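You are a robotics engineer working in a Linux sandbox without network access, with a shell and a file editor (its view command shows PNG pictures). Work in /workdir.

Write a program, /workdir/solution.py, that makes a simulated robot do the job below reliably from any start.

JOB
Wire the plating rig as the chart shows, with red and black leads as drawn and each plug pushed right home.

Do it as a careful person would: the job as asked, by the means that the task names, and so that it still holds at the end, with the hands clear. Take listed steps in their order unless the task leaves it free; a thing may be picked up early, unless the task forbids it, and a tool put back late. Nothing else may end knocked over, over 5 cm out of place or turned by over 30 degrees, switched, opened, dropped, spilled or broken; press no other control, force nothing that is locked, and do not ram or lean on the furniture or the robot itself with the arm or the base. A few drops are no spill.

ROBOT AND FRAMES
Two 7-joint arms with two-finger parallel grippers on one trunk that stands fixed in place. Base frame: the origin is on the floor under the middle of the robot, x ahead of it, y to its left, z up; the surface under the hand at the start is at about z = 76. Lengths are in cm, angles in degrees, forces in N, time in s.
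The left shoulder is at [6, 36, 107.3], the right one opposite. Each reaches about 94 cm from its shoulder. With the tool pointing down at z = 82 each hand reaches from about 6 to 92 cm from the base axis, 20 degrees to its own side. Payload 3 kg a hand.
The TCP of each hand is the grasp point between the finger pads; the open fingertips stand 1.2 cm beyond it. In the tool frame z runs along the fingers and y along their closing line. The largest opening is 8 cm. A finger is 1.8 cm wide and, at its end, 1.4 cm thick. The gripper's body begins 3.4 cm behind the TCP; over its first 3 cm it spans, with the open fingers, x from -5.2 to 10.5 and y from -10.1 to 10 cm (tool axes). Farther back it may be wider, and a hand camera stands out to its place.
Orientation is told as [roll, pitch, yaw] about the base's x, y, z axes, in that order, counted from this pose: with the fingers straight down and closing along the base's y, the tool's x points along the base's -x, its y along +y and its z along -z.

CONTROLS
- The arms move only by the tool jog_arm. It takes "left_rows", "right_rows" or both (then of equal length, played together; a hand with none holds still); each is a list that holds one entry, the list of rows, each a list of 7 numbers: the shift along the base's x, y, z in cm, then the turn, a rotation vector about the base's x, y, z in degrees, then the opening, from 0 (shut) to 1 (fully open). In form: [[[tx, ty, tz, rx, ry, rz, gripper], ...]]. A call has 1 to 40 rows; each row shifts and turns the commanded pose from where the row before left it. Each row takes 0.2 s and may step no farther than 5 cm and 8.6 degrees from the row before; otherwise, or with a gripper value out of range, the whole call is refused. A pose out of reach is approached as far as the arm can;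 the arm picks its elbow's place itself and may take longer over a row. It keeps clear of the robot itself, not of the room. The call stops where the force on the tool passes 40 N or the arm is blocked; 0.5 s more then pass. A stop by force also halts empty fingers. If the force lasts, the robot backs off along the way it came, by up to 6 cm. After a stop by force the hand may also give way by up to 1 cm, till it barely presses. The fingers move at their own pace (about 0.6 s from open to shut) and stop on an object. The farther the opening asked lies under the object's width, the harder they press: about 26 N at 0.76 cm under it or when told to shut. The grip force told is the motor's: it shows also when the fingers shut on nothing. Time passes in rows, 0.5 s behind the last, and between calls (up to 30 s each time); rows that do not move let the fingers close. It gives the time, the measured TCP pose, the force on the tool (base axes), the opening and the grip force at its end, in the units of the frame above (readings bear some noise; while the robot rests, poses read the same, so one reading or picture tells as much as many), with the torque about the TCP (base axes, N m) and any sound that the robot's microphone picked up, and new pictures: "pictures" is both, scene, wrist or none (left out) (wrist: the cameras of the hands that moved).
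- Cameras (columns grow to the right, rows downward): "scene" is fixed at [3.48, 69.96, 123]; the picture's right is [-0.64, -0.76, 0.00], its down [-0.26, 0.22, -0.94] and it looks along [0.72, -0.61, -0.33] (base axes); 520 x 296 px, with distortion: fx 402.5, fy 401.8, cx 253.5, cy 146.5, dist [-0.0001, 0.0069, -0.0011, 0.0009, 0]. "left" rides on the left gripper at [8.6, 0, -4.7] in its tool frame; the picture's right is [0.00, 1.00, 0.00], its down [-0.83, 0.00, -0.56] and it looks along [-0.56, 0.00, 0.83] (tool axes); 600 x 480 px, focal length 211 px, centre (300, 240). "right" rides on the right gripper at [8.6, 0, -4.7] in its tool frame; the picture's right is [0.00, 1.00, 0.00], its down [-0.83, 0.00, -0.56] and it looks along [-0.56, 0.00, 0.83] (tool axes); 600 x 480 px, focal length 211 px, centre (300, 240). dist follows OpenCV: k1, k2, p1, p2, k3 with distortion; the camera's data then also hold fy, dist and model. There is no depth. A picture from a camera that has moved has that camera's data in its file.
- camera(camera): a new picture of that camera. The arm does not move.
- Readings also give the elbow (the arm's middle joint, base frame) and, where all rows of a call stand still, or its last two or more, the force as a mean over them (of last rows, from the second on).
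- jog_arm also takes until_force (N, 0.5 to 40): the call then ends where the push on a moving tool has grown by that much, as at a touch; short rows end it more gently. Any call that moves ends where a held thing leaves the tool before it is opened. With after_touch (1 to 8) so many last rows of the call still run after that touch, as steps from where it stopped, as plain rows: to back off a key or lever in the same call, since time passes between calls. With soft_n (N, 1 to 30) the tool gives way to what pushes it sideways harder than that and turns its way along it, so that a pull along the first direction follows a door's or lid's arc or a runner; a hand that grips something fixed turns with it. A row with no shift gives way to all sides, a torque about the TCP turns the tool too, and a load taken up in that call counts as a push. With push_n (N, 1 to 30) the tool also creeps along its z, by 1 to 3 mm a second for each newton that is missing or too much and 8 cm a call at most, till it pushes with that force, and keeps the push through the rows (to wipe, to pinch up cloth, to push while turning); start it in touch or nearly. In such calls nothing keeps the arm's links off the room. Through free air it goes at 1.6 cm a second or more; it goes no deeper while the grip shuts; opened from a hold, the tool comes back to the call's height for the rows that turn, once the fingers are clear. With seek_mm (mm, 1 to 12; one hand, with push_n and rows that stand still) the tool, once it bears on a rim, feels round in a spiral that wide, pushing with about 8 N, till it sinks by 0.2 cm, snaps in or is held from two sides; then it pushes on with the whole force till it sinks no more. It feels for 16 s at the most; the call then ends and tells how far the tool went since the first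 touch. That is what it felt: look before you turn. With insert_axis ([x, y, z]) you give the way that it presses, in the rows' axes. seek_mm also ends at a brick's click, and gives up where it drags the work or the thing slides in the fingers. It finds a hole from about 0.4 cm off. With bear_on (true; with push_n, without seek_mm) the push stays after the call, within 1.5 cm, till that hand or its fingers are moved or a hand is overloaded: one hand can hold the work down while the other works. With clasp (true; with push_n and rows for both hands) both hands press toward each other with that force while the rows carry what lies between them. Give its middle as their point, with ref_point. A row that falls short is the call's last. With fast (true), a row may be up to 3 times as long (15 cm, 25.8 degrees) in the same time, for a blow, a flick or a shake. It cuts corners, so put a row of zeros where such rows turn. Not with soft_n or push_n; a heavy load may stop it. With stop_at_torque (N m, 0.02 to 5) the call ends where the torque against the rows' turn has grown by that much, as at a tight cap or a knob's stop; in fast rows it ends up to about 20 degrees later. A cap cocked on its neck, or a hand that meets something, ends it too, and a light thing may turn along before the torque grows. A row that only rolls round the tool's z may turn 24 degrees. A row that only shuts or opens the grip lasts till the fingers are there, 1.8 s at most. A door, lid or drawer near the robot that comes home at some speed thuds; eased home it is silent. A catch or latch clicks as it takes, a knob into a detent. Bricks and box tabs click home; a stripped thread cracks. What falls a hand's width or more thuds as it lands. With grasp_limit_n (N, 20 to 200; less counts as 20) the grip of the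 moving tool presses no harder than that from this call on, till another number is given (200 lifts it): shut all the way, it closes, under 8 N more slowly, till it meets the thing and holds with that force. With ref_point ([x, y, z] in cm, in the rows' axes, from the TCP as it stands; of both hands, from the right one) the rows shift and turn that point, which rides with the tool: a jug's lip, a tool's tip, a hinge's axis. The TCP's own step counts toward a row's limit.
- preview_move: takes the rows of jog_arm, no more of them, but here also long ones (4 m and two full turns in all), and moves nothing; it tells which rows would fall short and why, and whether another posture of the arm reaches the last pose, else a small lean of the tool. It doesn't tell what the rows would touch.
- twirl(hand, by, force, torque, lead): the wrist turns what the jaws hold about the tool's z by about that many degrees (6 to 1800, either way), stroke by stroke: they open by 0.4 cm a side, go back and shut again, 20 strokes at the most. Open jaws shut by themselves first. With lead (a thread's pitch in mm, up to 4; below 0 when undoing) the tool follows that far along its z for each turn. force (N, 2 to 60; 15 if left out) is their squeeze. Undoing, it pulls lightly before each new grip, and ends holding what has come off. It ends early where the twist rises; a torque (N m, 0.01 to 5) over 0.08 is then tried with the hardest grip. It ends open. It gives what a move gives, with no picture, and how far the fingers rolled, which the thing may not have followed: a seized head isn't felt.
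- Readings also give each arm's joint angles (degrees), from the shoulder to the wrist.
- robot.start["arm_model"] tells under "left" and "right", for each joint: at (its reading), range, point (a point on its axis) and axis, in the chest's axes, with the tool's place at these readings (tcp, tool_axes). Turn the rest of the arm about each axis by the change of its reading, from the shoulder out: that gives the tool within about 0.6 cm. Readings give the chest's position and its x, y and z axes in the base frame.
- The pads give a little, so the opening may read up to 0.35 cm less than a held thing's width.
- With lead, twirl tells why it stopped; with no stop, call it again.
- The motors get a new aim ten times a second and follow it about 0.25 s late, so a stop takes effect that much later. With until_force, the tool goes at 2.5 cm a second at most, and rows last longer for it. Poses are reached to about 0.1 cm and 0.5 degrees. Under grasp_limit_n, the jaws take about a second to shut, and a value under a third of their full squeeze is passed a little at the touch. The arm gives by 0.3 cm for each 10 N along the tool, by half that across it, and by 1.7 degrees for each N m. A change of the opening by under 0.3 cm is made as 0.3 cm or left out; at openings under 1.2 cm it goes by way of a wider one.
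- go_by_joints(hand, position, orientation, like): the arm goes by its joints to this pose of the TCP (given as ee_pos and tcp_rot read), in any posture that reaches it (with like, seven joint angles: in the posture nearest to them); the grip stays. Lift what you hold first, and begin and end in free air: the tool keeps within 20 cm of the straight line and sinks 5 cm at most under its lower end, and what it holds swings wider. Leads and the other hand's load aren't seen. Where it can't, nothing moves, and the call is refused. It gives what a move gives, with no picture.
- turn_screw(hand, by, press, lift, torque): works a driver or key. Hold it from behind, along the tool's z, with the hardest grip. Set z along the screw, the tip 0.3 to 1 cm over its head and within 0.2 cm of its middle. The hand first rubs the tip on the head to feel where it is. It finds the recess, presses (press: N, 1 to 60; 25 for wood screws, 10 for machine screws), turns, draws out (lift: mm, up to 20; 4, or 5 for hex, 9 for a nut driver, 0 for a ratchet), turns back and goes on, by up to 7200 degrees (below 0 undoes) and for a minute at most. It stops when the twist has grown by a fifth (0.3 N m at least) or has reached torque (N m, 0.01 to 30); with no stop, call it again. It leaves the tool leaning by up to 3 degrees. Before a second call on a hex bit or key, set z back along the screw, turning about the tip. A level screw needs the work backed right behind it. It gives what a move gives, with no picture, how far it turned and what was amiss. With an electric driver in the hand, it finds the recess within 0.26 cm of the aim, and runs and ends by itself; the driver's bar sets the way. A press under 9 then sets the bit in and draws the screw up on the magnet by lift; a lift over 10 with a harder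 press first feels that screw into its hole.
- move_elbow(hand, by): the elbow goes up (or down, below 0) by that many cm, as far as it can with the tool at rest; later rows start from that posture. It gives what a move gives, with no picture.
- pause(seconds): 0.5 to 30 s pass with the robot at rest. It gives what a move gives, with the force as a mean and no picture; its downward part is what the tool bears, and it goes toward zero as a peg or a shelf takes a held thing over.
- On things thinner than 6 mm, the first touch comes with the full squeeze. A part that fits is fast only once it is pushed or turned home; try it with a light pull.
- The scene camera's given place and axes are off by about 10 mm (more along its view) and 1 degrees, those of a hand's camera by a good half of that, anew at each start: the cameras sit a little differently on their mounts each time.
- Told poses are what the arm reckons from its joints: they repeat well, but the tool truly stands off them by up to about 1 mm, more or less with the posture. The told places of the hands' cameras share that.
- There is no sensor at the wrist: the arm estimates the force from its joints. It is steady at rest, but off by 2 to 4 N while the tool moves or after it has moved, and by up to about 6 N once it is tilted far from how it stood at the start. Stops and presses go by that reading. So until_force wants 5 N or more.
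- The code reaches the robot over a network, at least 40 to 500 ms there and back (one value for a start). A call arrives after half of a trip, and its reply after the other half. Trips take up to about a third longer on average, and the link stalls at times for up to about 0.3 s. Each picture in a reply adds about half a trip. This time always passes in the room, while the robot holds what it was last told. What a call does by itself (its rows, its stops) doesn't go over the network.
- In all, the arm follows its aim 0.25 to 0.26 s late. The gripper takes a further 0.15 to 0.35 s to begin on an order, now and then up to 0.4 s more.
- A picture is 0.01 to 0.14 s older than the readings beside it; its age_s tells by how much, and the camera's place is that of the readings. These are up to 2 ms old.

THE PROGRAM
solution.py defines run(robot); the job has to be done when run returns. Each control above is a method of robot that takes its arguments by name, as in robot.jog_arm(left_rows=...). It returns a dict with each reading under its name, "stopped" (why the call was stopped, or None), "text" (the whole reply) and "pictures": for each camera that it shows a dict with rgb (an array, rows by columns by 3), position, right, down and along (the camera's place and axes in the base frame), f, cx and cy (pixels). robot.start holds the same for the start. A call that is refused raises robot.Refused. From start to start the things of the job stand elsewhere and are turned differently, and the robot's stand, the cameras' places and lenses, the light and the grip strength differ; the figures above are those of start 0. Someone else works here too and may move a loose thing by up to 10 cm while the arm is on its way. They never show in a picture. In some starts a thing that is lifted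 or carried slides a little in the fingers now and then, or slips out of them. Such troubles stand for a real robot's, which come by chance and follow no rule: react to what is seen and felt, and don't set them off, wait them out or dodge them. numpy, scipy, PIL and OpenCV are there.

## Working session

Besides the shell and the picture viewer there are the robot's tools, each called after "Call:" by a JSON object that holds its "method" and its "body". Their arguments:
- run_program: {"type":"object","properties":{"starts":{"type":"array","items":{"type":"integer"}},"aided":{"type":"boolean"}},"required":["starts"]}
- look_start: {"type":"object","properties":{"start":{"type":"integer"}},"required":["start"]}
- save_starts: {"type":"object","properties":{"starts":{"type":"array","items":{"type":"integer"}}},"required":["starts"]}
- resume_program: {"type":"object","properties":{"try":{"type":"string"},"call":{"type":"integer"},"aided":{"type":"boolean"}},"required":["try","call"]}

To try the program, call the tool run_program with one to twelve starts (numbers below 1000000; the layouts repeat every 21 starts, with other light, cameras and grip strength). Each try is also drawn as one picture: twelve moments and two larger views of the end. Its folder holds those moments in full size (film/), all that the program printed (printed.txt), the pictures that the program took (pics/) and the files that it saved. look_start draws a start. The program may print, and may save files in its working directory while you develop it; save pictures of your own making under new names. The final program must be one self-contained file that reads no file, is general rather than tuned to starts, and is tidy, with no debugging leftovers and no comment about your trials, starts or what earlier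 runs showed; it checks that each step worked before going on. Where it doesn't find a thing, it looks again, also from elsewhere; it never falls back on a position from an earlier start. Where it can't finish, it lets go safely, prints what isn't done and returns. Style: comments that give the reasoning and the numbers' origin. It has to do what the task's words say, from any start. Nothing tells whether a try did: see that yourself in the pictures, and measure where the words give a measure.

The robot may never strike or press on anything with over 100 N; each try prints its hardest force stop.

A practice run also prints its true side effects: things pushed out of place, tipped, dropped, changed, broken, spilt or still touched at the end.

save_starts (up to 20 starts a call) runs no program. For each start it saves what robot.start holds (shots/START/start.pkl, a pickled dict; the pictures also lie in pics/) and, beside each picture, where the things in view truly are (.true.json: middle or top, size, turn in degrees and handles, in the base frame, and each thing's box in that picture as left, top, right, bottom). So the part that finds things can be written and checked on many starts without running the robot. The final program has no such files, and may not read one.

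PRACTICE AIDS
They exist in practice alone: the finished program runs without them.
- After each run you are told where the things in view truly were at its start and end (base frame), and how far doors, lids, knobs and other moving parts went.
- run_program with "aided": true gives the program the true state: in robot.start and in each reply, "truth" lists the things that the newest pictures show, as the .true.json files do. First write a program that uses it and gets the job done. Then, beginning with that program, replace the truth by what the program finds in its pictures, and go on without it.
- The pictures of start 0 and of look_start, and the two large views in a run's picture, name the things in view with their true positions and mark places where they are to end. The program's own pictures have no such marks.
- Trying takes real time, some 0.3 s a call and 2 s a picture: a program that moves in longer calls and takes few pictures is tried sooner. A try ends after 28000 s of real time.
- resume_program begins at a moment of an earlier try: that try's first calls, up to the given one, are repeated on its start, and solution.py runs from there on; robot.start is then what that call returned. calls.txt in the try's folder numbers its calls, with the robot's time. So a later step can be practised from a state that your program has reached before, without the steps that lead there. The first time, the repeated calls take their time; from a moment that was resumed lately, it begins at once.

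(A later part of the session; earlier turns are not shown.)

```bash
cd /workdir; cat dev/same.py dev/lib.py dev/mk.sh dev/dbg.py dev/fv.py dev/sumr.py; ls runs | tail -30
```

```text
exec(open('/workdir/dev/lib.py').read())
import re
from multiprocessing import Pool
def one(d):
    run=d.split('/')[-1]; out=[]
    try: T=open(d+'/trace.txt').read().split('\n')
    except: return out
    P=load(run)
    for k,l in enumerate(T):
        if l.startswith('## inserting'): break
        if l.startswith('## plugs') and re.match('## (taking|raking)',T[k+1]):
            ids=[int(x.split('#')[-1]) for x in T[:k] if x.startswith('look')][-2:]
            if not (abs(P[ids[0]].eye[1]-45)<9): continue
            views=[BenchView(P[i],((BENCH_EDGE-1,9),(P[i].eye[1]-40,P[i].eye[1]+40)),.125) for i in ids]
            j=Job.__new__(Job); j.filled=set()
            heads=[p for p in j.loose_plugs(views) if p.middle[1]<60 and left_hand(p)]
            C=[p.view.cord(p,36) for p in heads]
            m=re.search(r'([rb])\(([-\d.]+),([-\d.]+)\)',T[k+1]); c=np.array([float(m[2]),float(m[3])])
            for a,p in enumerate(heads):
                if np.linalg.norm(p.middle[:2]-c)>.6: continue
                for b,q in enumerate(heads):
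                    if q is p or q.colour!=p.colour: continue
                    D=np.linalg.norm(C[a][:,None]-C[b][None],axis=-1)
                    if D.min()<1.0:
                        out.append('%s L%d %s %s(%.1f,%.1f) sl %.1f/%.1f U%d | other (%.1f,%.1f) sl %.1f/%.1f U%d d%.1f at %d'%(run[:3]+run[9:],int(run[9:])%21,T[k+1][3:7],p.colour[0],*p.middle[:2],p.view.slant(p),np.ptp(C[a][:,0]),p.view.covered(p),*q.middle[:2],q.view.slant(q),np.ptp(C[b][:,0]),q.view.covered(q),D.min(),(D.min(1)<1).argmax()))
    return out
with Pool(6) as pool:
    R=pool.map(one,sorted(sum([glob.glob('/workdir/runs/%s*'%r) for r in sys.argv[1:]],[]),key=lambda d:int(d.split('start')[-1])%21))
for o in R:
    for l in o: print(l)
import pickle,time,json,sys,glob
exec(''.join(open(f).read() for f in sorted(glob.glob('/workdir/src/p*.py'))))
class _H: pass
def load(run):
    L=pickle.load(open('/workdir/runs/%s/log.pkl'%run,'rb')); P=[]
    for l in L:
        p=Picture.__new__(Picture); h=_H(); h.mount=l['mount']; h.side=l['side']; F=Frame(); F.place(l['origin'],l['yaw'])
        p.hand,p.frame,p.data=h,F,l['data']; d=l['data']; p.rgb=np.asarray(d['rgb'],np.float32)
        p.told_axes=np.array([d['right'],d['down'],d['along']],float).T; p.tcp,p.tool,p.width=l['tcp'],l['tool'],l['width']; p.truth=l['truth']; p.log=l
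        P.append(p)
    return P
def flat(p,bounds=None,cell=.125,det=True,filled=()):
    e=p.eye
    if bounds is None: bounds=((-22,4),(e[1]-40,e[1]+40))
    v=BenchView(p,bounds,cell); a=np.clip(v.rgb*140/np.median(v.rgb[v.visible>0]),0,255).astype(np.uint8)[::-1,::-1,::-1].copy()
    H,W=a.shape[:2]
    def px(q): c=v.cells(np.array(q,float)); return (int(W-1-c[0]),int(H-1-c[1]))
    if det:
        for q in v.plugs(filled):
            cv2.line(a,px(q.at(3.2)),px(q.at(5)),(0,255,0),1); cv2.putText(a,'%.2f'%q.score,tuple(np.array(px(q.middle))+[-12,-7]),0,.35,(0,255,255),1)
    for y in range(-40,100,10):
        c=px([bounds[0][0]+.3,y,.4]); cv2.putText(a,str(y),(c[0]-6,c[1]),0,.35,(255,255,0),1)
    return a,v
def grid(ims,cols,out='/workdir/dev/a.png'):
    h=max(i.shape[0] for i in ims); w=max(i.shape[1] for i in ims); rows=(len(ims)+cols-1)//cols
    M=np.zeros((rows*h,cols*w,3),np.uint8)
    for k,i in enumerate(ims): M[(k//cols)*h:(k//cols)*h+i.shape[0],(k%cols)*w:(k%cols)*w+i.shape[1]]=i
    cv2.imwrite(out,M)
def label(a,t): cv2.putText(a,t,(3,12),0,.45,(255,255,255),1); return a
def true_plugs(p):
    out=[]; T=p.truth or []
    for t in T:
        if t['name'].endswith('plug'):
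            c=np.array(t['centre']); yaw=None
            ends={tuple(e) for u in T if u['name']==t['name'].split()[0]+' lead' for e in u['corners'] if abs(np.linalg.norm(np.array(e)-c)-2.7)<.2}
            if len(ends)==1: d=c-np.array(list(ends)[0]); yaw=np.degrees(np.arctan2(d[1],d[0]))-p.frame.yaw
            out.append((t['name'].split()[0],p.frame.from_base(c),yaw))
    return out
def start_pics(i):
    class R: pass
    r=R(); r.start=pickle.load(open('/workdir/shots/%d/start.pkl'%i,'rb'))
    F=Frame(); H=[Hand(r,s,F) for s in('left','right')]
    P=[Picture(h,r.start['pictures'][h.side]) for h in H]
    F.place(*find_rig(P,76))
    for s in (4,2,1): adjust(F,H,[(p,find_sockets(p,s)) for p in P])
    T=[t for c in ['scene','left','right'] for t in json.load(open('/workdir/shots/%d/pics/000_%s.true.json'%(i,c)))['things']]
    for p in P: p.truth=list({tuple(t['centre']):t for t in T}.values())
    return P
#!/bin/bash
cd /workdir; cat src/p*.py $@ > solution.py; python3 -m py_compile solution.py && rm -rf __pycache__


# ---- development wrapper
import pickle as _pk, time as _tm
_LOG=[]
_look0=Hand.look
def _look(self):
    r=self.robot.camera(camera=self.side)
    p=Picture(self, r["pictures"][self.side])
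    _LOG.append(dict(side=self.side,data=dict(p.data),tcp=p.tcp,tool=p.tool,width=p.width,mount=self.mount.copy(),origin=self.frame.origin.copy(),yaw=self.frame.yaw,truth=r.get('truth'),clock=r.get('clock'),call=len(_CALLS),rgb=p.data['rgb'],tag=str(len(_CALLS))))
    _CALLS.append('look %s #%d'%(self.side,len(_LOG)-1))
    return p
Hand.look=_look
_CALLS=[]
_jog0=Hand._jog
def _jog(self,rows,**o):
    o0=dict(o)
    s=_jog0(self,rows,**o); r=self.reading
    snd=[r['heard']] if r.get('heard') else []
    if r.get('truth') and self.opening==0 and self.width>.8:
        T=[self.frame.from_base(np.array(t['centre'])) for t in r['truth'] if t['name'].endswith('plug')]
        if T:
            c=min(T,key=lambda c:np.linalg.norm(c-self.pose[:3])); d=c-self.pose[:3]; y=self.pose[3]
            if np.linalg.norm(d)<5: snd.append('inhand %.2f %.2f %.2f'%(d@heading(y),d@heading(y+90),d[2]))
    s0=s and s.replace('the force on the tool','F')[:75]
    _CALLS.append('%s n%d %s -> %s w%.2f F%s t%.1f %s %s'%(self.side,len(rows),o0,np.round(self.pose,2).tolist(),self.width,r[self.side+'_force'],r['clock'],s0 or '',snd or '')+' J%s'%np.round(r[self.side+'_joint angles']).astype(int).tolist())
    return s
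Hand._jog=_jog
_print=print
def print(*a):
    _CALLS.append('## '+' '.join(map(str,a))); 
    if str(a[0]).startswith(('RESULT','not done','done')): _print(*a)
def _pl(p): return f"{p.colour[0]}({p.middle[0]:.1f},{p.middle[1]:.1f}) {p.yaw:.0f} s{p.score:.2f} c{crowding(p):.2f}"+(' U' if p.view.covered(p) else '')
def _wrap(cls,name,msg,after=None):
    f=getattr(cls,name)
    def g(self,*a,**k):
        if msg: print(msg(self,*a,**k))
        r=f(self,*a,**k)
        if after: print(after(self,r,*a))
        return r
    setattr(cls,name,g)
_wrap(Job,'rake',lambda s,p:'raking the '+_pl(p))
_wrap(Job,'take',lambda s,g,p:'taking %s %s lean %d back %d skew %d'%(_pl(p),g.hand.side,g.lean,g.backwards,g.skew))
_wrap(Job,'tow',lambda s,h,c,e:'towing to %s'%np.round(e,1))
_wrap(Job,'lay_down',lambda s,g,p:'handing over at %s'%np.round(p,1))
_wrap(Job,'insert',lambda s,g,k:'inserting in %d'%k)
_wrap(Job,'push_home',lambda s,g,k,b=None:('pushing again %d'%k if b else 'pushing %d'%k)+' from %.2f'%(g.socket_pose(k,0)[0]-g.hand.pose[0]))
_wrap(Job,'loose_plugs',None,lambda s,r,v:'plugs: '+', '.join(_pl(p)+' L'*int(left_hand(p)) for p in r))
_wrap(Job,'far_end',None,lambda s,r,k,a:'far end of %d: %s'%(k,_pl(r)))
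_wrap(BenchView,'at_edge',None,lambda s,r,c:'edge %s %.2f'%(c,r))
_wrap(Hand,'untwist',lambda s:'untwisting '+s.side)
_gap0=gap_at
def gap_at(p,k):
    g=_gap0(p,k); print('gap',k,g and round(g,2)); return g
_run0=run
def run(robot):
    _p=robot.pause
    def pause(**k):
        _CALLS.append('pause'); return _p(**k)
    robot.pause=pause
    _g=robot.go_by_joints
    def gbj(**k):
        r=_g(**k); _CALLS.append('go_by_joints %s t%.1f %s'%(r[k['hand']+'_joint angles'],r['clock'],r['stopped'])); return r
    robot.go_by_joints=gbj
    try: _run0(robot)
    finally:
        for l in _LOG: l.pop('rgb')
        _print('troubles',sum('## trouble' in c for c in _CALLS),'rakes',sum('## raking' in c for c in _CALLS),'relays',sum('## handing' in c for c in _CALLS),'snaps',sum("['snap" in c for c in _CALLS),'thuds',sum('thud' in c for c in _CALLS),'untwist',sum('## untwisting' in c for c in _CALLS),'edge',[c.split()[-1] for c in _CALLS if c.startswith('## edge')],'repush',sum('## pushing again' in c for c in _CALLS))
        _pk.dump(_LOG,open('log.pkl','wb')); open('trace.txt','w').write('\n'.join(_CALLS)+'\n')
# flat views from a run's pics: fv.py run n1,n2,... cols [y0 y1]
import sys,json,glob,cv2,numpy as np
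run=sys.argv[1]; ims=[]
y0,y1=(float(a) for a in sys.argv[4:6]) if len(sys.argv)>5 else (-30,70)
cell=float(sys.argv[6]) if len(sys.argv)>6 else .16
for n in sys.argv[2].split(','):
    f=glob.glob('/workdir/runs/%s/pics/%03d_*.png'%(run,int(n)))[0]; d=json.load(open(f[:-4]+'.json')); im=cv2.imread(f)
    X,Y=np.meshgrid(np.arange(82,54,-cell),np.arange(y1,y0,-cell),indexing='ij')
    P=np.stack([X,Y,0*X+76.4],-1)-d['position']; z=np.maximum(P@d['along'],1e-3)
    o=cv2.remap(im,np.float32(P@d['right']/z*d['f']+d['cx']),np.float32(P@d['down']/z*d['f']+d['cy']),cv2.INTER_CUBIC)
    cv2.putText(o,n,(3,14),0,.5,(0,255,255),1); ims.append(o)
c=int(sys.argv[3]); ims+= [0*ims[0]]*(-len(ims)%c)
cv2.imwrite('/workdir/dev/a.png',np.vstack([np.hstack(ims[i:i+c]) for i in range(0,len(ims),c)]))
import sys,glob,re
for d in sorted(glob.glob('/workdir/runs/%s*'%sys.argv[1])):
    try: T=open(d+'/trace.txt').read().split('\n')
    except: continue
    print(d.split('/')[-1])
    for k,l in enumerate(T):
        if l.startswith('## trouble') or 'thud' in l or 'passed its' in l or 'left the' in l or 'blocked' in l: print('   ',k+1,l[:200])
034_start5003
034_start5004
034_start5005
034_start5006
034_start5007
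034_start5008
035_start5009
035_start5010
035_start5011
035_start5012
035_start5013
035_start5014
035_start5015
035_start5016
035_start5017
035_start5018
036_start5010
037_start5010
038_start5010
039_start5010
040_start6016
040_start6018
040_start6020
040_start6039
040_start6060
040_start6081
040_start6102
040_start6123
040_start6144
040_start6165
```

```bash
cd /workdir; sed -n 286,372p src/p5_job.py
```

```text
                clutter = plug.view.clutter(tips, 90.0, np.linspace(-1.5, 1.5, 9),
                                            np.linspace(-0.95, 0.95, 11))
                cost = (10 * clutter + 0.4 * abs(back - 1) + drawback
                        + 8 * sum(abs(y - tips[1]) < 1.5 for y in tried))
                # The cord is taken just clear of the rig; under 2.5 cm it springs back.
                pull = max(point[0] - (WORK_X - 1.0), 2.5) + behind - 1.1
                for lean in (10.0, 20.0, 28.0):
                    # The fingertips' middle lies 1.2 cm beyond the TCP.
                    pose = np.array([tips[0] - 1.2 * np.sin(np.radians(lean)), tips[1],
                                     fingertip_drop(lean) + 0.12, 0, lean])
                    hands = [hand for hand in self.hands if hand.reach_margin(pose) > 0.5]
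                    if hands and fits(pose, self.filled, SHUT_HAND, 0.25):
                        hand = max(hands, key=lambda hand: hand.reach_margin(pose)
                                   - 0.5 * abs(hand.pose[1] - pose[1]))
                        yield cost + lean / 30, hand, pose, min(pull, pose[0] - WORK_X + 2.5)

    def rake(self, plug):
        """Draw a plug away from the rig by its cord.  The next look tells how far it has come."""
        best = min(self.ways_to_rake(plug), key=lambda way: way[0], default=None)
        self.misses.append(plug.middle)
        if best is None or plug.middle[0] < WORK_X - 2:
            raise Trouble(f"the hand does not get at the {plug}")
        _, hand, pose, pull = best
        self.raked.append((plug.middle, pose[1]))
        self.fly(hand, at_height(pose, FLY_Z), opening=0.0)
        self.lower(hand, pose)
        hand.shift(x=-pull, step=0.5, touch=10)
        hand.shift(x=0.5, z=1.0)
        self.rise(hand)
        self.misses.pop()

    def recover(self, trouble):
        """Report a trouble, set down whatever is held, and lift both hands."""
        print("trouble:", trouble)
        self.laid = None
        for hand in self.hands:
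            try:
                if hand.opening == 0 and hand.width > 0.8:
                    # A lead that is caught goes slack as it is lowered, so go down where possible.
                    pose = at_height(hand.pose, fingertip_drop(hand.pose[4]) + 0.3)
                    while pose[0] > WORK_X and not fits(pose, self.filled, margin=0.2):
                        pose[0] -= 0.5
                    self.carry(hand, at_height(pose, np.clip(hand.pose[2], 3.0, CARRY_Z)), step=1.5)
                    self.put_down(hand, pose)
            except Trouble as further:
                print("trouble:", further)
            try:
                if hand.pose[2] < FLY_Z - 0.5 and hand.width > 0.3:
                    hand.grip(max(hand.opening, PICK_OPENING))
                self.rise(hand)
            except Trouble as further:
                print("trouble:", further)

    # ---- Clearing the strip in front of the rig

    def ways_to_lane(self, plug, lane):
        """The (grip, end pose) pairs by which the left hand can lay a left plug in a lane."""
        ways = []
        for grip in self.grips(plug.middle, plug.yaw):
            if grip.hand is self.left and not grip.lean:
                # Tilting the fingers outward gains 7 cm of reach; the plug then drops by 7 mm.
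                tilts = np.array([[0, 0, 0, 0, 0], [0, 0, 0.7, 0, -20 if grip.backwards else 20]])
                ends = (grip.pose([lane[0], y, PLUG_RADIUS], 90.0) + tilt
                        for y in np.arange(lane[1], 63.0, -1.0) for tilt in tilts)
                end = next((end for end in ends if grip.reaches(end)), None)
                if end is not None:
                    ways.append((grip, end))
        return ways

    def overhangs(self, hand, colour):
        """Whether the lead that hangs from a hand reaches to the bench's edge."""
        y = hand.pose[1]
        view = BenchView(hand.look(), ((BENCH_EDGE - 1, -8), (y - 28, y + 4)), 0.125)
        return view.at_edge(colour) > 0.7      # stains reach about half way to black

    def tow(self, hand, plug, end):
        """Peel the held lead off the bench and draw it to above a pose, its far tip trailing.

        A plug that slides flat on the bench hooks into other plugs and takes their leads along,
        and one that hangs free swings.  Tilted up on its tip it does neither.
        """
        x, y, _ = plug.view.cord(plug, 30)[-1]
        top = np.array([np.clip(x, -13, -6), y + 12, TOW_Z, end[3], 0])
        entry = np.array([max(end[0], -13), top[1] + 8, *top[2:]])
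        for pose in (top, entry):
            while hand.reach_margin(pose) < 1 and pose[1] < 40:
                pose[1] += 1
```

```bash
cd /workdir; time python3 dev/same.py 028 029 032 033 040; for s in 6018 6039 6060 6081 6102 6123 6144 6165; do echo $s; grep -E '^## (plugs|taking|raking|towing|edge|trouble)|thud' runs/040_start$s/trace.txt | head -12 | cut -c1-330; done
```

```text
028211 L1 taki b(-15.9,33.8) sl 7.1/13.7 U0 | other (-3.7,30.3) sl 0.5/0.5 U0 d0.6 at 34
0321009 L1 taki b(-15.9,33.8) sl 5.9/14.4 U0 | other (-3.8,30.5) sl 0.8/14.1 U0 d0.1 at 28
0321012 L4 taki r(-13.2,7.6) sl 3.2/10.6 U0 | other (-2.7,12.2) sl 0.9/0.9 U0 d0.5 at 35
028220 L10 taki r(-16.3,12.2) sl 12.3/11.0 U0 | other (-11.0,20.7) sl 1.6/3.8 U0 d0.3 at 5
028220 L10 taki r(-16.2,6.5) sl 8.5/7.7 U1 | other (-11.1,20.7) sl 1.6/3.9 U0 d0.4 at 10
028220 L10 taki b(-13.4,17.3) sl 10.4/8.4 U0 | other (-4.9,23.5) sl 1.6/2.1 U0 d0.2 at 8
028220 L10 taki b(-13.1,17.8) sl 9.9/8.6 U0 | other (-4.8,23.6) sl 1.6/2.2 U0 d0.5 at 8
029346 L10 taki r(-16.3,12.1) sl 12.3/11.1 U0 | other (-11.1,20.7) sl 1.7/3.9 U0 d0.4 at 5
029346 L10 taki r(-16.3,6.5) sl 8.6/7.2 U0 | other (-11.1,20.6) sl 1.8/3.6 U0 d0.4 at 10
029367 L10 taki r(-16.2,12.1) sl 12.2/11.0 U0 | other (-11.0,20.8) sl 1.7/3.6 U0 d0.5 at 5
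029367 L10 taki r(-16.1,6.6) sl 8.4/14.3 U0 | other (-11.0,20.7) sl 1.7/4.0 U0 d0.4 at 10
029325 L10 taki r(-16.2,12.2) sl 12.3/11.1 U0 | other (-11.0,20.8) sl 1.6/3.6 U0 d0.3 at 5
029325 L10 taki r(-16.4,6.5) sl 8.6/7.3 U0 | other (-11.0,20.7) sl 1.6/3.8 U0 d0.4 at 10
0321018 L10 taki r(-16.3,12.2) sl 12.3/11.3 U0 | other (-11.0,20.6) sl 1.6/3.8 U0 d0.2 at 5
0321018 L10 taki r(-16.5,6.5) sl 8.5/7.4 U0 | other (-11.1,20.7) sl 1.8/4.1 U0 d0.4 at 10
0406016 L10 taki r(-16.3,12.2) sl 12.2/11.3 U0 | other (-11.0,20.8) sl 1.7/3.8 U0 d0.3 at 5
0406016 L10 taki r(-16.4,6.8) sl 8.5/7.5 U0 | other (-11.0,20.8) sl 1.7/3.9 U0 d0.4 at 10
028222 L12 taki b(-10.7,26.3) sl 2.0/2.3 U0 | other (-7.2,22.9) sl 4.9/7.7 U0 d0.4 at 32
029327 L12 taki b(-10.8,26.4) sl 1.8/1.7 U0 | other (-7.4,22.9) sl 3.8/7.1 U0 d0.3 at 35
0331020 L12 taki b(-10.9,26.3) sl 1.8/1.6 U0 | other (-7.6,22.9) sl 3.6/8.8 U0 d0.3 at 34
0406081 L12 taki b(-10.7,26.2) sl 1.9/1.7 U0 | other (-8.0,22.5) sl 4.1/7.7 U0 d0.0 at 32
0406039 L12 taki b(-11.3,26.4) sl 1.4/1.4 U0 | other (-7.6,23.0) sl 4.6/8.0 U0 d0.4 at 33
0406123 L12 taki b(-10.9,26.5) sl 1.8/1.6 U0 | other (-7.8,22.9) sl 4.4/7.9 U0 d0.3 at 33
0406102 L12 taki b(-10.9,26.5) sl 1.7/1.9 U0 | other (-7.4,22.9) sl 4.5/7.7 U0 d0.4 at 33
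0406060 L12 taki b(-10.9,26.6) sl 1.8/1.8 U0 | other (-7.6,23.1) sl 3.5/8.8 U0 d0.3 at 35
0406144 L12 taki b(-10.7,26.4) sl 1.9/1.7 U0 | other (-7.8,22.9) sl 4.5/8.0 U0 d0.5 at 33
0406018 L12 taki b(-10.9,26.4) sl 1.7/1.5 U0 | other (-7.5,23.1) sl 4.4/7.4 U0 d0.5 at 32
0406165 L12 taki b(-10.7,26.4) sl 1.9/2.2 U0 | other (-7.6,23.0) sl 4.6/8.3 U0 d0.3 at 33
028224 L14 raki r(-10.7,11.6) sl 2.0/2.4 U0 | other (-2.8,8.8) sl 10.0/7.6 U0 d0.4 at 5
028224 L14 taki r(-11.8,11.7) sl 0.8/3.3 U0 | other (-2.8,8.7) sl 9.8/7.5 U0 d0.0 at 6
028224 L14 raki r(-3.1,10.0) sl 7.9/1.5 U0 | other (-4.8,16.1) sl 0.6/0.7 U0 d0.1 at 0
028224 L14 raki r(-9.7,9.7) sl 6.6/9.0 U0 | other (-8.6,15.3) sl 3.5/7.1 U0 d0.1 at 0
028224 L14 taki r(-12.4,10.2) sl 7.7/9.7 U0 | other (-12.6,15.9) sl 2.2/8.9 U0 d0.1 at 1
029350 L14 raki r(-10.7,11.6) sl 2.0/5.7 U0 | other (-2.5,8.5) sl 14.4/7.9 U0 d0.1 at 6
029350 L14 taki r(-12.9,11.9) sl 0.3/3.9 U0 | other (-2.5,8.6) sl 10.4/8.5 U0 d0.5 at 8
029350 L14 raki r(-1.8,9.2) sl 8.3/2.7 U0 | other (-4.6,16.1) sl 0.6/0.9 U0 d0.4 at 2
029350 L14 raki r(-7.4,15.1) sl 4.9/7.8 U1 | other (-7.9,9.0) sl 7.1/9.7 U0 d0.2 at 10
029350 L14 taki r(-10.8,9.3) sl 8.8/11.9 U0 | other (-9.2,14.8) sl 5.9/9.8 U0 d0.1 at 2
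029329 L14 raki r(-10.4,11.7) sl 2.0/5.6 U0 | other (-2.3,8.5) sl 14.4/12.2 U0 d0.3 at 7
029329 L14 taki r(-13.3,11.8) sl 1.2/5.0 U0 | other (-2.3,8.5) sl 14.5/12.2 U0 d0.2 at 8
029329 L14 raki r(-4.9,16.1) sl 6.8/0.8 U0 | other (-2.2,8.8) sl 10.4/13.2 U0 d0.4 at 6
029329 L14 taki r(-13.0,16.1) sl 6.6/6.1 U0 | other (-2.2,8.7) sl 10.5/8.3 U1 d0.4 at 14
029371 L14 raki r(-10.5,11.7) sl 2.1/2.6 U0 | other (-2.3,8.6) sl 14.6/8.0 U0 d0.1 at 7
029371 L14 taki r(-12.5,11.7) sl 0.4/3.7 U0 | other (-2.5,8.5) sl 10.2/8.3 U0 d0.5 at 7
029371 L14 raki r(-2.5,9.2) sl 9.3/1.3 U0 | other (-4.8,16.1) sl 0.5/0.5 U0 d0.2 at 0
029371 L14 raki r(-4.6,16.1) sl 0.5/0.6 U0 | other (-2.5,7.8) sl 11.9/2.3 U0 d0.4 at 7
029371 L14 taki r(-13.8,15.8) sl 7.8/6.8 U0 | other (-5.6,8.9) sl 8.8/5.9 U1 d0.2 at 9
0331022 L14 raki r(-10.5,11.5) sl 2.1/4.2 U0 | other (-2.3,8.6) sl 14.5/8.0 U0 d0.3 at 6
0331022 L14 taki r(-12.6,11.6) sl 0.4/3.0 U0 | other (-2.3,8.5) sl 14.6/8.7 U0 d0.4 at 8
0331022 L14 raki r(-2.4,8.9) sl 10.7/2.0 U0 | other (-4.7,16.1) sl 0.6/0.6 U0 d0.4 at 0
0331022 L14 raki r(-2.5,7.8) sl 12.5/10.5 U0 | other (-4.8,16.1) sl 0.4/0.5 U0 d0.5 at 0
0331022 L14 raki r(-3.9,6.5) sl 12.9/10.6 U0 | other (-4.8,16.0) sl 1.5/1.8 U0 d0.4 at 0
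0331022 L14 raki r(-3.9,7.0) sl 12.9/10.6 U0 | other (-4.9,15.8) sl 1.4/1.7 U0 d0.5 at 0
0331022 L14 raki r(-5.5,6.4) sl 12.3/9.8 U0 | other (-5.6,15.8) sl 2.5/3.0 U0 d0.7 at 0
0331022 L14 raki r(-5.3,6.8) sl 12.6/10.2 U0 | other (-5.7,15.8) sl 2.5/2.8 U0 d0.4 at 0
0331022 L14 taki r(-8.2,6.1) sl 11.3/8.9 U0 | other (-7.4,15.0) sl 4.6/5.3 U0 d0.5 at 0
0406020 L14 raki r(-10.4,11.7) sl 2.2/3.2 U0 | other (-2.3,8.5) sl 14.4/8.0 U0 d0.0 at 6
0406020 L14 taki r(-12.5,11.9) sl 0.6/3.8 U0 | other (-2.2,8.6) sl 14.6/8.3 U0 d0.3 at 8
0406020 L14 raki r(-1.9,9.0) sl 8.2/2.6 U0 | other (-4.4,16.1) sl 0.6/6.6 U0 d0.3 at 1
0406020 L14 raki r(-6.9,15.1) sl 7.1/7.9 U0 | other (-7.8,9.0) sl 7.3/9.9 U0 d0.0 at 9
0406020 L14 taki r(-10.7,9.2) sl 8.9/12.1 U0 | other (-8.9,14.8) sl 6.7/9.9 U0 d0.1 at 3
028228 L18 taki r(-14.2,10.7) sl 4.5/9.0 U0 | other (-4.4,13.4) sl 1.7/1.7 U0 d0.3 at 33
0331026 L18 taki r(-14.2,10.6) sl 4.5/8.2 U0 | other (-4.4,13.3) sl 1.7/1.7 U0 d0.3 at 34
028230 L20 raki r(-3.8,26.4) sl 0.8/2.1 U0 | other (-2.6,17.0) sl 4.1/4.1 U0 d0.3 at 25
028230 L20 taki r(-13.0,26.3) sl 7.3/7.8 U0 | other (-2.7,17.0) sl 3.6/3.6 U0 d0.4 at 30
029335 L20 raki r(-4.0,26.4) sl 0.9/1.8 U0 | other (-2.7,16.9) sl 4.1/4.1 U0 d0.2 at 25
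029335 L20 taki r(-13.1,26.3) sl 6.6/7.6 U0 | other (-2.7,16.9) sl 4.0/3.9 U0 d0.4 at 31
0331028 L20 raki r(-4.0,26.4) sl 0.8/2.3 U0 | other (-2.7,17.0) sl 4.0/3.9 U0 d0.2 at 25
0331028 L20 taki r(-13.7,26.0) sl 7.5/7.7 U0 | other (-2.7,17.0) sl 3.9/3.9 U0 d0.4 at 30
6018
## plugs: r(-10.3,15.1) 86 s1.57 c1.00 U L, r(-5.0,12.6) 86 s1.59 c1.00 L, r(-17.2,20.2) 90 s1.57 c0.00 L, b(-8.2,22.8) 90 s1.53 c0.00 L, b(-11.4,26.3) 86 s1.54 c0.00 L, b(-13.6,-13.6) -90 s0.98 c1.00
## taking r(-17.2,20.2) 90 s1.57 c0.00 left lean 0 back 1 skew 0
## towing to [ -3.6  75.2   2.4 -90.  -20. ]
## edge red 0.00
## taking r(-10.2,36.6) -102 s1.52 c0.00 left lean 0 back 0 skew 0
## plugs: r(-4.9,12.6) 86 s1.58 c1.00 L, r(-10.2,15.1) 88 s1.55 c1.00 U L, b(-7.5,23.0) 92 s1.55 c0.00 L, b(-10.9,26.4) 86 s1.55 c0.00 L, r(-3.6,34.4) -88 s1.45 c0.12, r(-3.9,74.9) 92 s1.49 c0.11 L, b(-12.8,-13.7) -88 s1.02 c1.00
## taking b(-10.9,26.4) 86 s1.55 c0.00 left lean 0 back 1 skew 0
## towing to [-15.   85.7   1.7 -90.    0. ]
## edge black 0.00
## plugs: r(-10.4,15.1) 86 s1.57 c0.11 U L, r(-4.9,12.6) 86 s1.58 c1.00 L, b(-14.9,45.8) -90 s1.41 c0.00, b(-8.0,23.7) 92 s1.53 c0.00 L, r(-3.6,34.4) -88 s1.45 c0.19, r(-3.8,74.8) 94 s1.48 c0.11 L, b(-15.4,-14.9) -114 s1.09 c0.63
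## raking the b(-8.0,23.7) 92 s1.53 c0.00
## plugs: r(-11.8,15.2) 98 s1.57 c1.00 U L, r(-4.9,12.6) 86 s1.57 c0.03 L, b(-14.9,45.7) -90 s1.43 c0.00, b(-10.9,24.1) 96 s1.55 c0.00 L, r(-3.6,34.4) -90 s1.45 c0.18, r(-3.9,74.8) 92 s1.50 c0.25 L, b(-14.8,-14.9) -114 s1.22 c1.00
6039
## plugs: r(-4.9,12.6) 86 s1.56 c1.00 L, r(-10.3,15.2) 86 s1.54 c1.00 U L, b(-8.1,22.7) 90 s1.54 c0.00 L, r(-17.2,20.1) 92 s1.38 c0.00 L, b(-11.4,26.5) 86 s1.47 c0.00 L, b(-13.6,-13.8) -96 s1.03 c1.00
## taking r(-17.2,20.1) 92 s1.38 c0.00 left lean 0 back 1 skew 0
## towing to [ -3.6  75.2   2.4 -90.  -20. ]
## edge red 0.00
## taking r(-9.8,36.2) -102 s1.55 c0.00 left lean 0 back 0 skew 0
## plugs: r(-4.9,12.6) 86 s1.58 c1.00 L, r(-10.3,15.1) 86 s1.57 c1.00 U L, b(-7.4,22.9) 92 s1.55 c0.00 L, r(-3.8,34.5) -90 s1.49 c0.30, b(-11.1,26.4) 88 s1.46 c0.00 L, r(-4.0,74.8) 92 s1.46 c0.07 L, b(-12.8,-13.8) -90 s0.94 c1.00
## taking b(-11.1,26.4) 88 s1.46 c0.00 left lean 0 back 1 skew 0
## towing to [-15.   85.7   1.7 -90.    0. ]
## edge black 0.00
## plugs: r(-4.9,12.6) 86 s1.57 c1.00 L, r(-10.4,15.1) 86 s1.55 c0.00 U L, r(-3.8,34.5) -90 s1.49 c0.36, b(-8.2,24.7) 102 s1.48 c0.00 L, b(-14.5,45.6) -88 s1.08 c0.00, r(-4.1,74.8) 92 s1.49 c0.18 L, b(-16.0,-12.6) -122 s1.26 c0.27
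## raking the b(-8.2,24.7) 102 s1.48 c0.00
## plugs: r(-4.9,12.6) 86 s1.54 c0.11 L, r(-11.6,15.2) 96 s1.56 c1.00 U L, r(-3.8,34.5) -90 s1.53 c0.41, b(-12.1,25.2) 102 s1.49 c0.00 L, b(-14.5,45.5) -88 s1.16 c0.00, r(-4.1,74.8) 92 s1.48 c0.31 L, b(-15.8,-12.9) -118 s1.38 c0.39
6060
## plugs: r(-4.9,12.6) 86 s1.53 c1.00 L, r(-10.3,15.3) 86 s1.50 c1.00 U L, r(-17.2,20.3) 92 s1.55 c0.00 L, b(-8.1,22.8) 90 s1.54 c0.00 L, b(-11.4,26.4) 86 s1.57 c0.00 L, b(-13.7,-13.6) -94 s0.98 c1.00
## taking r(-17.2,20.3) 92 s1.55 c0.00 left lean 0 back 1 skew 0
## towing to [ -3.6  75.2   2.4 -90.  -20. ]
## edge red 0.00
## taking r(-9.4,36.1) -100 s1.50 c0.10 left lean 0 back 0 skew 0
## plugs: r(-4.9,12.6) 86 s1.55 c1.00 U L, r(-10.2,15.3) 86 s1.54 c1.00 U L, b(-7.5,23.1) 94 s1.54 c0.00 L, b(-10.9,26.5) 88 s1.57 c0.01 L, r(-3.6,34.4) -90 s1.48 c0.18, r(-3.6,74.9) 100 s1.54 c0.56 L, b(-15.6,-13.8) -136 s1.20 c1.00, b(-12.9,-13.8) -92 s0.93 c1.00
## taking b(-10.9,26.5) 88 s1.57 c0.01 left lean 0 back 1 skew 0
## towing to [-15.   85.7   1.7 -90.    0. ]
## edge black 0.00
left n40 {} -> [-15.1, 60.73, 33.22, -89.85, 0.1] w1.15 F[-0.9, 0.0, -0.9] t150.9  ['thud, thud, thud'] J[-29, 16, 4, 95, -1, 70, -115]
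left n3 {} -> [-15.04, 85.7, 12.42, -89.85, -0.0] w2.64 F[-0.8, -1.8, 0.8] t163.7  ['thud, thud'] J[-44, 57, 2, 58, -2, 65, -131]
## plugs: r(-4.9,12.7) 86 s1.56 c0.20 L, r(-17.7,14.2) 118 s1.54 c0.06 L, r(-3.6,34.4) -90 s1.52 c0.13, r(-3.6,74.9) 100 s1.51 c0.37 L
6081
## plugs: r(-10.2,15.1) 86 s1.56 c1.00 U L, r(-17.1,20.1) 92 s1.60 c0.00 L, r(-4.9,12.7) 86 s1.47 c1.00 L, b(-8.1,22.7) 90 s1.52 c0.00 L, b(-11.4,26.2) 86 s1.54 c0.00 L, b(-13.6,-13.7) -90 s0.96 c1.00
## taking r(-17.1,20.1) 92 s1.60 c0.00 left lean 0 back 1 skew 0
## towing to [ -3.6  75.2   2.4 -90.  -20. ]
## edge red 0.00
## taking r(-9.9,36.3) -104 s1.54 c0.19 left lean 0 back 0 skew 0
## plugs: r(-10.2,15.2) 88 s1.57 c1.00 U L, r(-4.9,12.7) 86 s1.48 c1.00 L, b(-8.1,22.7) 90 s1.49 c0.72 L, r(-3.6,34.4) -90 s1.51 c0.14, b(-10.8,26.2) 86 s1.46 c0.77 L, r(-3.9,74.6) 92 s1.48 c0.29 L, b(-12.8,-13.8) -90 s0.89 c1.00
## taking b(-10.8,26.2) 86 s1.46 c0.77 left lean 0 back 1 skew 0
## towing to [-15.   85.7   1.7 -90.    0. ]
## edge black 0.00
## plugs: r(-10.4,15.1) 88 s1.57 c1.00 U L, r(-4.9,12.7) 86 s1.46 c0.01 L, b(-14.6,45.6) -90 s1.41 c0.00, b(-8.8,23.1) 90 s1.53 c0.00 L, r(-3.7,34.4) -90 s1.47 c0.22, r(-4.0,74.8) 92 s1.48 c0.10 L
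## raking the b(-8.8,23.1) 90 s1.53 c0.00
## plugs: r(-4.9,12.6) 86 s1.56 c0.06 L, r(-11.9,15.2) 98 s1.52 c0.27 U L, b(-12.3,23.1) 98 s1.48 c0.00 L, r(-3.7,34.4) -90 s1.47 c0.22, b(-14.6,45.6) -90 s1.17 c0.00, r(-4.0,74.9) 92 s1.47 c0.19 L
6102
## plugs: r(-10.2,15.2) 88 s1.56 c1.00 U L, r(-4.9,12.6) 86 s1.52 c1.00 L, r(-17.1,20.1) 92 s1.47 c0.00 L, b(-8.1,22.7) 90 s1.52 c0.00 L, b(-11.4,26.4) 86 s1.56 c0.00 L, b(-13.7,-13.6) -94 s1.05 c1.00
## taking r(-17.1,20.1) 92 s1.47 c0.00 left lean 0 back 1 skew 0
## towing to [ -3.6  75.2   2.4 -90.  -20. ]
## edge red 0.00
## taking r(-9.9,36.1) -102 s1.52 c0.15 left lean 0 back 0 skew 0
## plugs: r(-10.2,15.1) 86 s1.58 c1.00 U L, r(-4.9,12.6) 86 s1.58 c1.00 L, b(-7.4,22.9) 92 s1.54 c0.00 L, r(-3.6,34.5) -90 s1.43 c0.33, b(-10.9,26.6) 88 s1.44 c0.00 L, r(-3.8,74.8) 92 s1.52 c0.14 L, b(-12.9,-13.6) -90 s0.98 c1.00
## taking b(-10.9,26.6) 88 s1.44 c0.00 left lean 0 back 1 skew 0
## towing to [-15.   85.7   1.7 -90.    0. ]
## edge black 0.00
## plugs: r(-4.9,12.6) 86 s1.58 c1.00 L, r(-10.2,15.2) 88 s1.52 c0.00 U L, b(-14.4,45.6) -90 s1.35 c0.00, b(-8.1,24.1) 96 s1.50 c0.00 L, r(-3.6,34.4) -90 s1.45 c0.21, r(-3.8,74.8) 92 s1.49 c0.17 L, b(-15.4,-14.0) -118 s1.16 c0.79
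## raking the b(-8.1,24.1) 96 s1.50 c0.00
## plugs: r(-11.4,15.2) 96 s1.57 c1.00 U L, r(-4.9,12.6) 86 s1.57 c0.09 L, b(-12.0,24.4) 102 s1.51 c0.00 L, r(-3.6,34.5) -90 s1.43 c0.32, b(-14.3,45.6) -90 s1.16 c0.00, r(-3.7,74.9) 90 s1.53 c0.03 L, b(-15.1,-13.9) -116 s1.09 c1.00
6123
## plugs: r(-10.2,15.2) 88 s1.57 c1.00 U L, r(-4.9,12.6) 86 s1.56 c1.00 L, r(-17.2,20.4) 92 s1.59 c0.00 L, b(-8.1,22.6) 90 s1.57 c0.00 L, b(-11.4,26.5) 88 s1.56 c0.01 L, b(-13.7,-13.7) -92 s1.19 c1.00, b(-16.4,-14.8) -124 s1.00 c1.00
## taking r(-17.2,20.4) 92 s1.59 c0.00 left lean 0 back 1 skew 0
## towing to [ -3.6  75.2   2.4 -90.  -20. ]
## edge red 0.00
## taking r(-10.0,36.4) -104 s1.45 c0.06 left lean 0 back 0 skew 0
## plugs: r(-10.2,15.1) 88 s1.59 c1.00 U L, r(-4.9,12.6) 88 s1.56 c1.00 L, b(-7.8,22.8) 92 s1.57 c0.00 L, r(-3.6,34.4) -90 s1.55 c0.12, b(-10.8,26.4) 88 s1.57 c0.55 L, r(-3.9,74.8) 94 s1.45 c0.14 L, b(-13.0,-13.8) -92 s1.07 c1.00
## taking b(-10.8,26.4) 88 s1.57 c0.55 left lean 0 back 1 skew 0
## towing to [-15.   85.7   1.7 -90.    0. ]
## edge black 0.00
## plugs: r(-10.4,15.3) 88 s1.57 c0.40 U L, r(-4.9,12.7) 86 s1.57 c1.00 L, r(-3.6,34.5) -90 s1.55 c0.42, b(-8.0,24.1) 90 s1.52 c0.00 L, b(-14.5,45.4) -88 s1.08 c0.00, r(-3.9,74.8) 94 s1.57 c0.16 L, b(-15.1,-14.5) -114 s1.26 c1.00
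## raking the b(-8.0,24.1) 90 s1.52 c0.00
## plugs: r(-11.6,15.1) 96 s1.56 c1.00 U L, r(-4.9,12.6) 86 s1.56 c0.21 L, b(-14.6,45.4) -90 s1.37 c0.00, r(-3.6,34.5) -90 s1.55 c0.17, b(-11.5,24.5) 98 s1.52 c0.00 L, r(-3.9,74.8) 94 s1.47 c0.25 L, b(-14.8,-14.7) -112 s1.30 c1.00
6144
## plugs: r(-5.0,12.7) 86 s1.55 c1.00 L, r(-10.3,15.3) 88 s1.50 c1.00 U L, r(-17.2,20.2) 92 s1.60 c0.00 L, b(-8.1,22.7) 90 s1.48 c0.00 L, b(-11.4,26.4) 88 s1.53 c0.03 L, b(-13.6,-13.7) -94 s1.08 c1.00
## taking r(-17.2,20.2) 92 s1.60 c0.00 left lean 0 back 1 skew 0
## towing to [ -3.6  75.2   2.4 -90.  -20. ]
## edge red 0.00
## taking r(-9.8,36.5) -104 s1.56 c0.20 left lean 0 back 0 skew 0
## plugs: r(-5.0,12.6) 86 s1.56 c1.00 L, r(-10.3,15.1) 86 s1.54 c1.00 U L, r(-3.5,34.4) -90 s1.55 c0.33, b(-8.0,22.9) 92 s1.52 c0.22 L, b(-10.9,26.4) 86 s1.51 c0.62 L, r(-3.5,74.8) 92 s1.49 c0.32 L, b(-15.1,-15.4) -112 s1.23 c1.00, b(-12.8,-13.6) -88 s1.10 c1.00
## taking b(-10.9,26.4) 86 s1.51 c0.62 left lean 0 back 1 skew 0
## towing to [-15.   85.7   1.7 -90.    0. ]
## edge black 0.00
## plugs: r(-10.4,15.2) 86 s1.56 c0.00 U L, r(-4.9,12.7) 86 s1.47 c1.00 L, r(-3.5,34.4) -90 s1.56 c0.11, b(-8.2,24.9) 94 s1.48 c0.00 L, b(-14.6,45.6) -90 s1.18 c0.00, r(-3.6,74.9) 92 s1.51 c0.11 L, b(-15.2,-13.7) -114 s1.34 c0.98
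## raking the b(-8.2,24.9) 94 s1.48 c0.00
## plugs: r(-11.6,15.2) 96 s1.57 c1.00 U L, r(-5.0,12.8) 86 s1.45 c0.12 L, r(-3.5,34.4) -90 s1.55 c0.02, b(-12.0,25.2) 102 s1.45 c0.00 L, b(-14.6,45.6) -90 s1.14 c0.00, r(-3.6,74.9) 92 s1.49 c0.11 L, b(-15.0,-13.9) -112 s1.33 c1.00
6165
## plugs: r(-4.9,12.6) 86 s1.57 c1.00 L, r(-10.2,15.3) 88 s1.52 c1.00 U L, r(-17.1,20.4) 92 s1.59 c0.00 L, b(-8.1,22.7) 90 s1.54 c0.00 L, b(-11.3,26.4) 86 s1.52 c0.00 L, b(-13.6,-13.5) -94 s1.04 c1.00
## taking r(-17.1,20.4) 92 s1.59 c0.00 left lean 0 back 1 skew 0
## towing to [ -3.6  75.2   2.4 -90.  -20. ]
## edge red 0.00
## taking r(-9.8,36.3) -102 s1.57 c0.22 left lean 0 back 0 skew 0
## plugs: r(-10.2,15.1) 86 s1.58 c1.00 U L, r(-4.9,12.7) 86 s1.54 c1.00 L, b(-7.6,22.9) 92 s1.55 c0.00 L, r(-3.5,34.4) -90 s1.50 c0.26, b(-10.8,26.4) 86 s1.53 c0.14 L, r(-3.6,74.6) 94 s1.52 c0.06 L, b(-13.1,-13.8) -96 s1.02 c1.00
## taking b(-10.8,26.4) 86 s1.53 c0.14 left lean 0 back 1 skew 0
## towing to [-15.   85.7   1.7 -90.    0. ]
## edge black 0.00
left n40 {} -> [-14.83, 60.69, 33.24, -90.11, 0.2] w1.15 F[-0.3, 0.3, -0.8] t159.7  ['thud, thud'] J[-28, 16, 2, 93, -1, 70, -115]
left n3 {} -> [-15.07, 85.68, 12.5, -89.61, -0.0] w2.56 F[-1.3, 1.0, -1.2] t173.1  ['thud, thud'] J[-42, 58, 0, 56, 0, 66, -132]
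left n12 {} -> [-6.95, 40.04, 21.98, -0.01, -0.2] w2.56 F[-1.1, 0.9, -0.6] t176.2  ['thud'] J[1, 26, -8, 97, 4, 58, -8]
real	3m13.959s
user	6m2.850s
sys	0m6.852s
```

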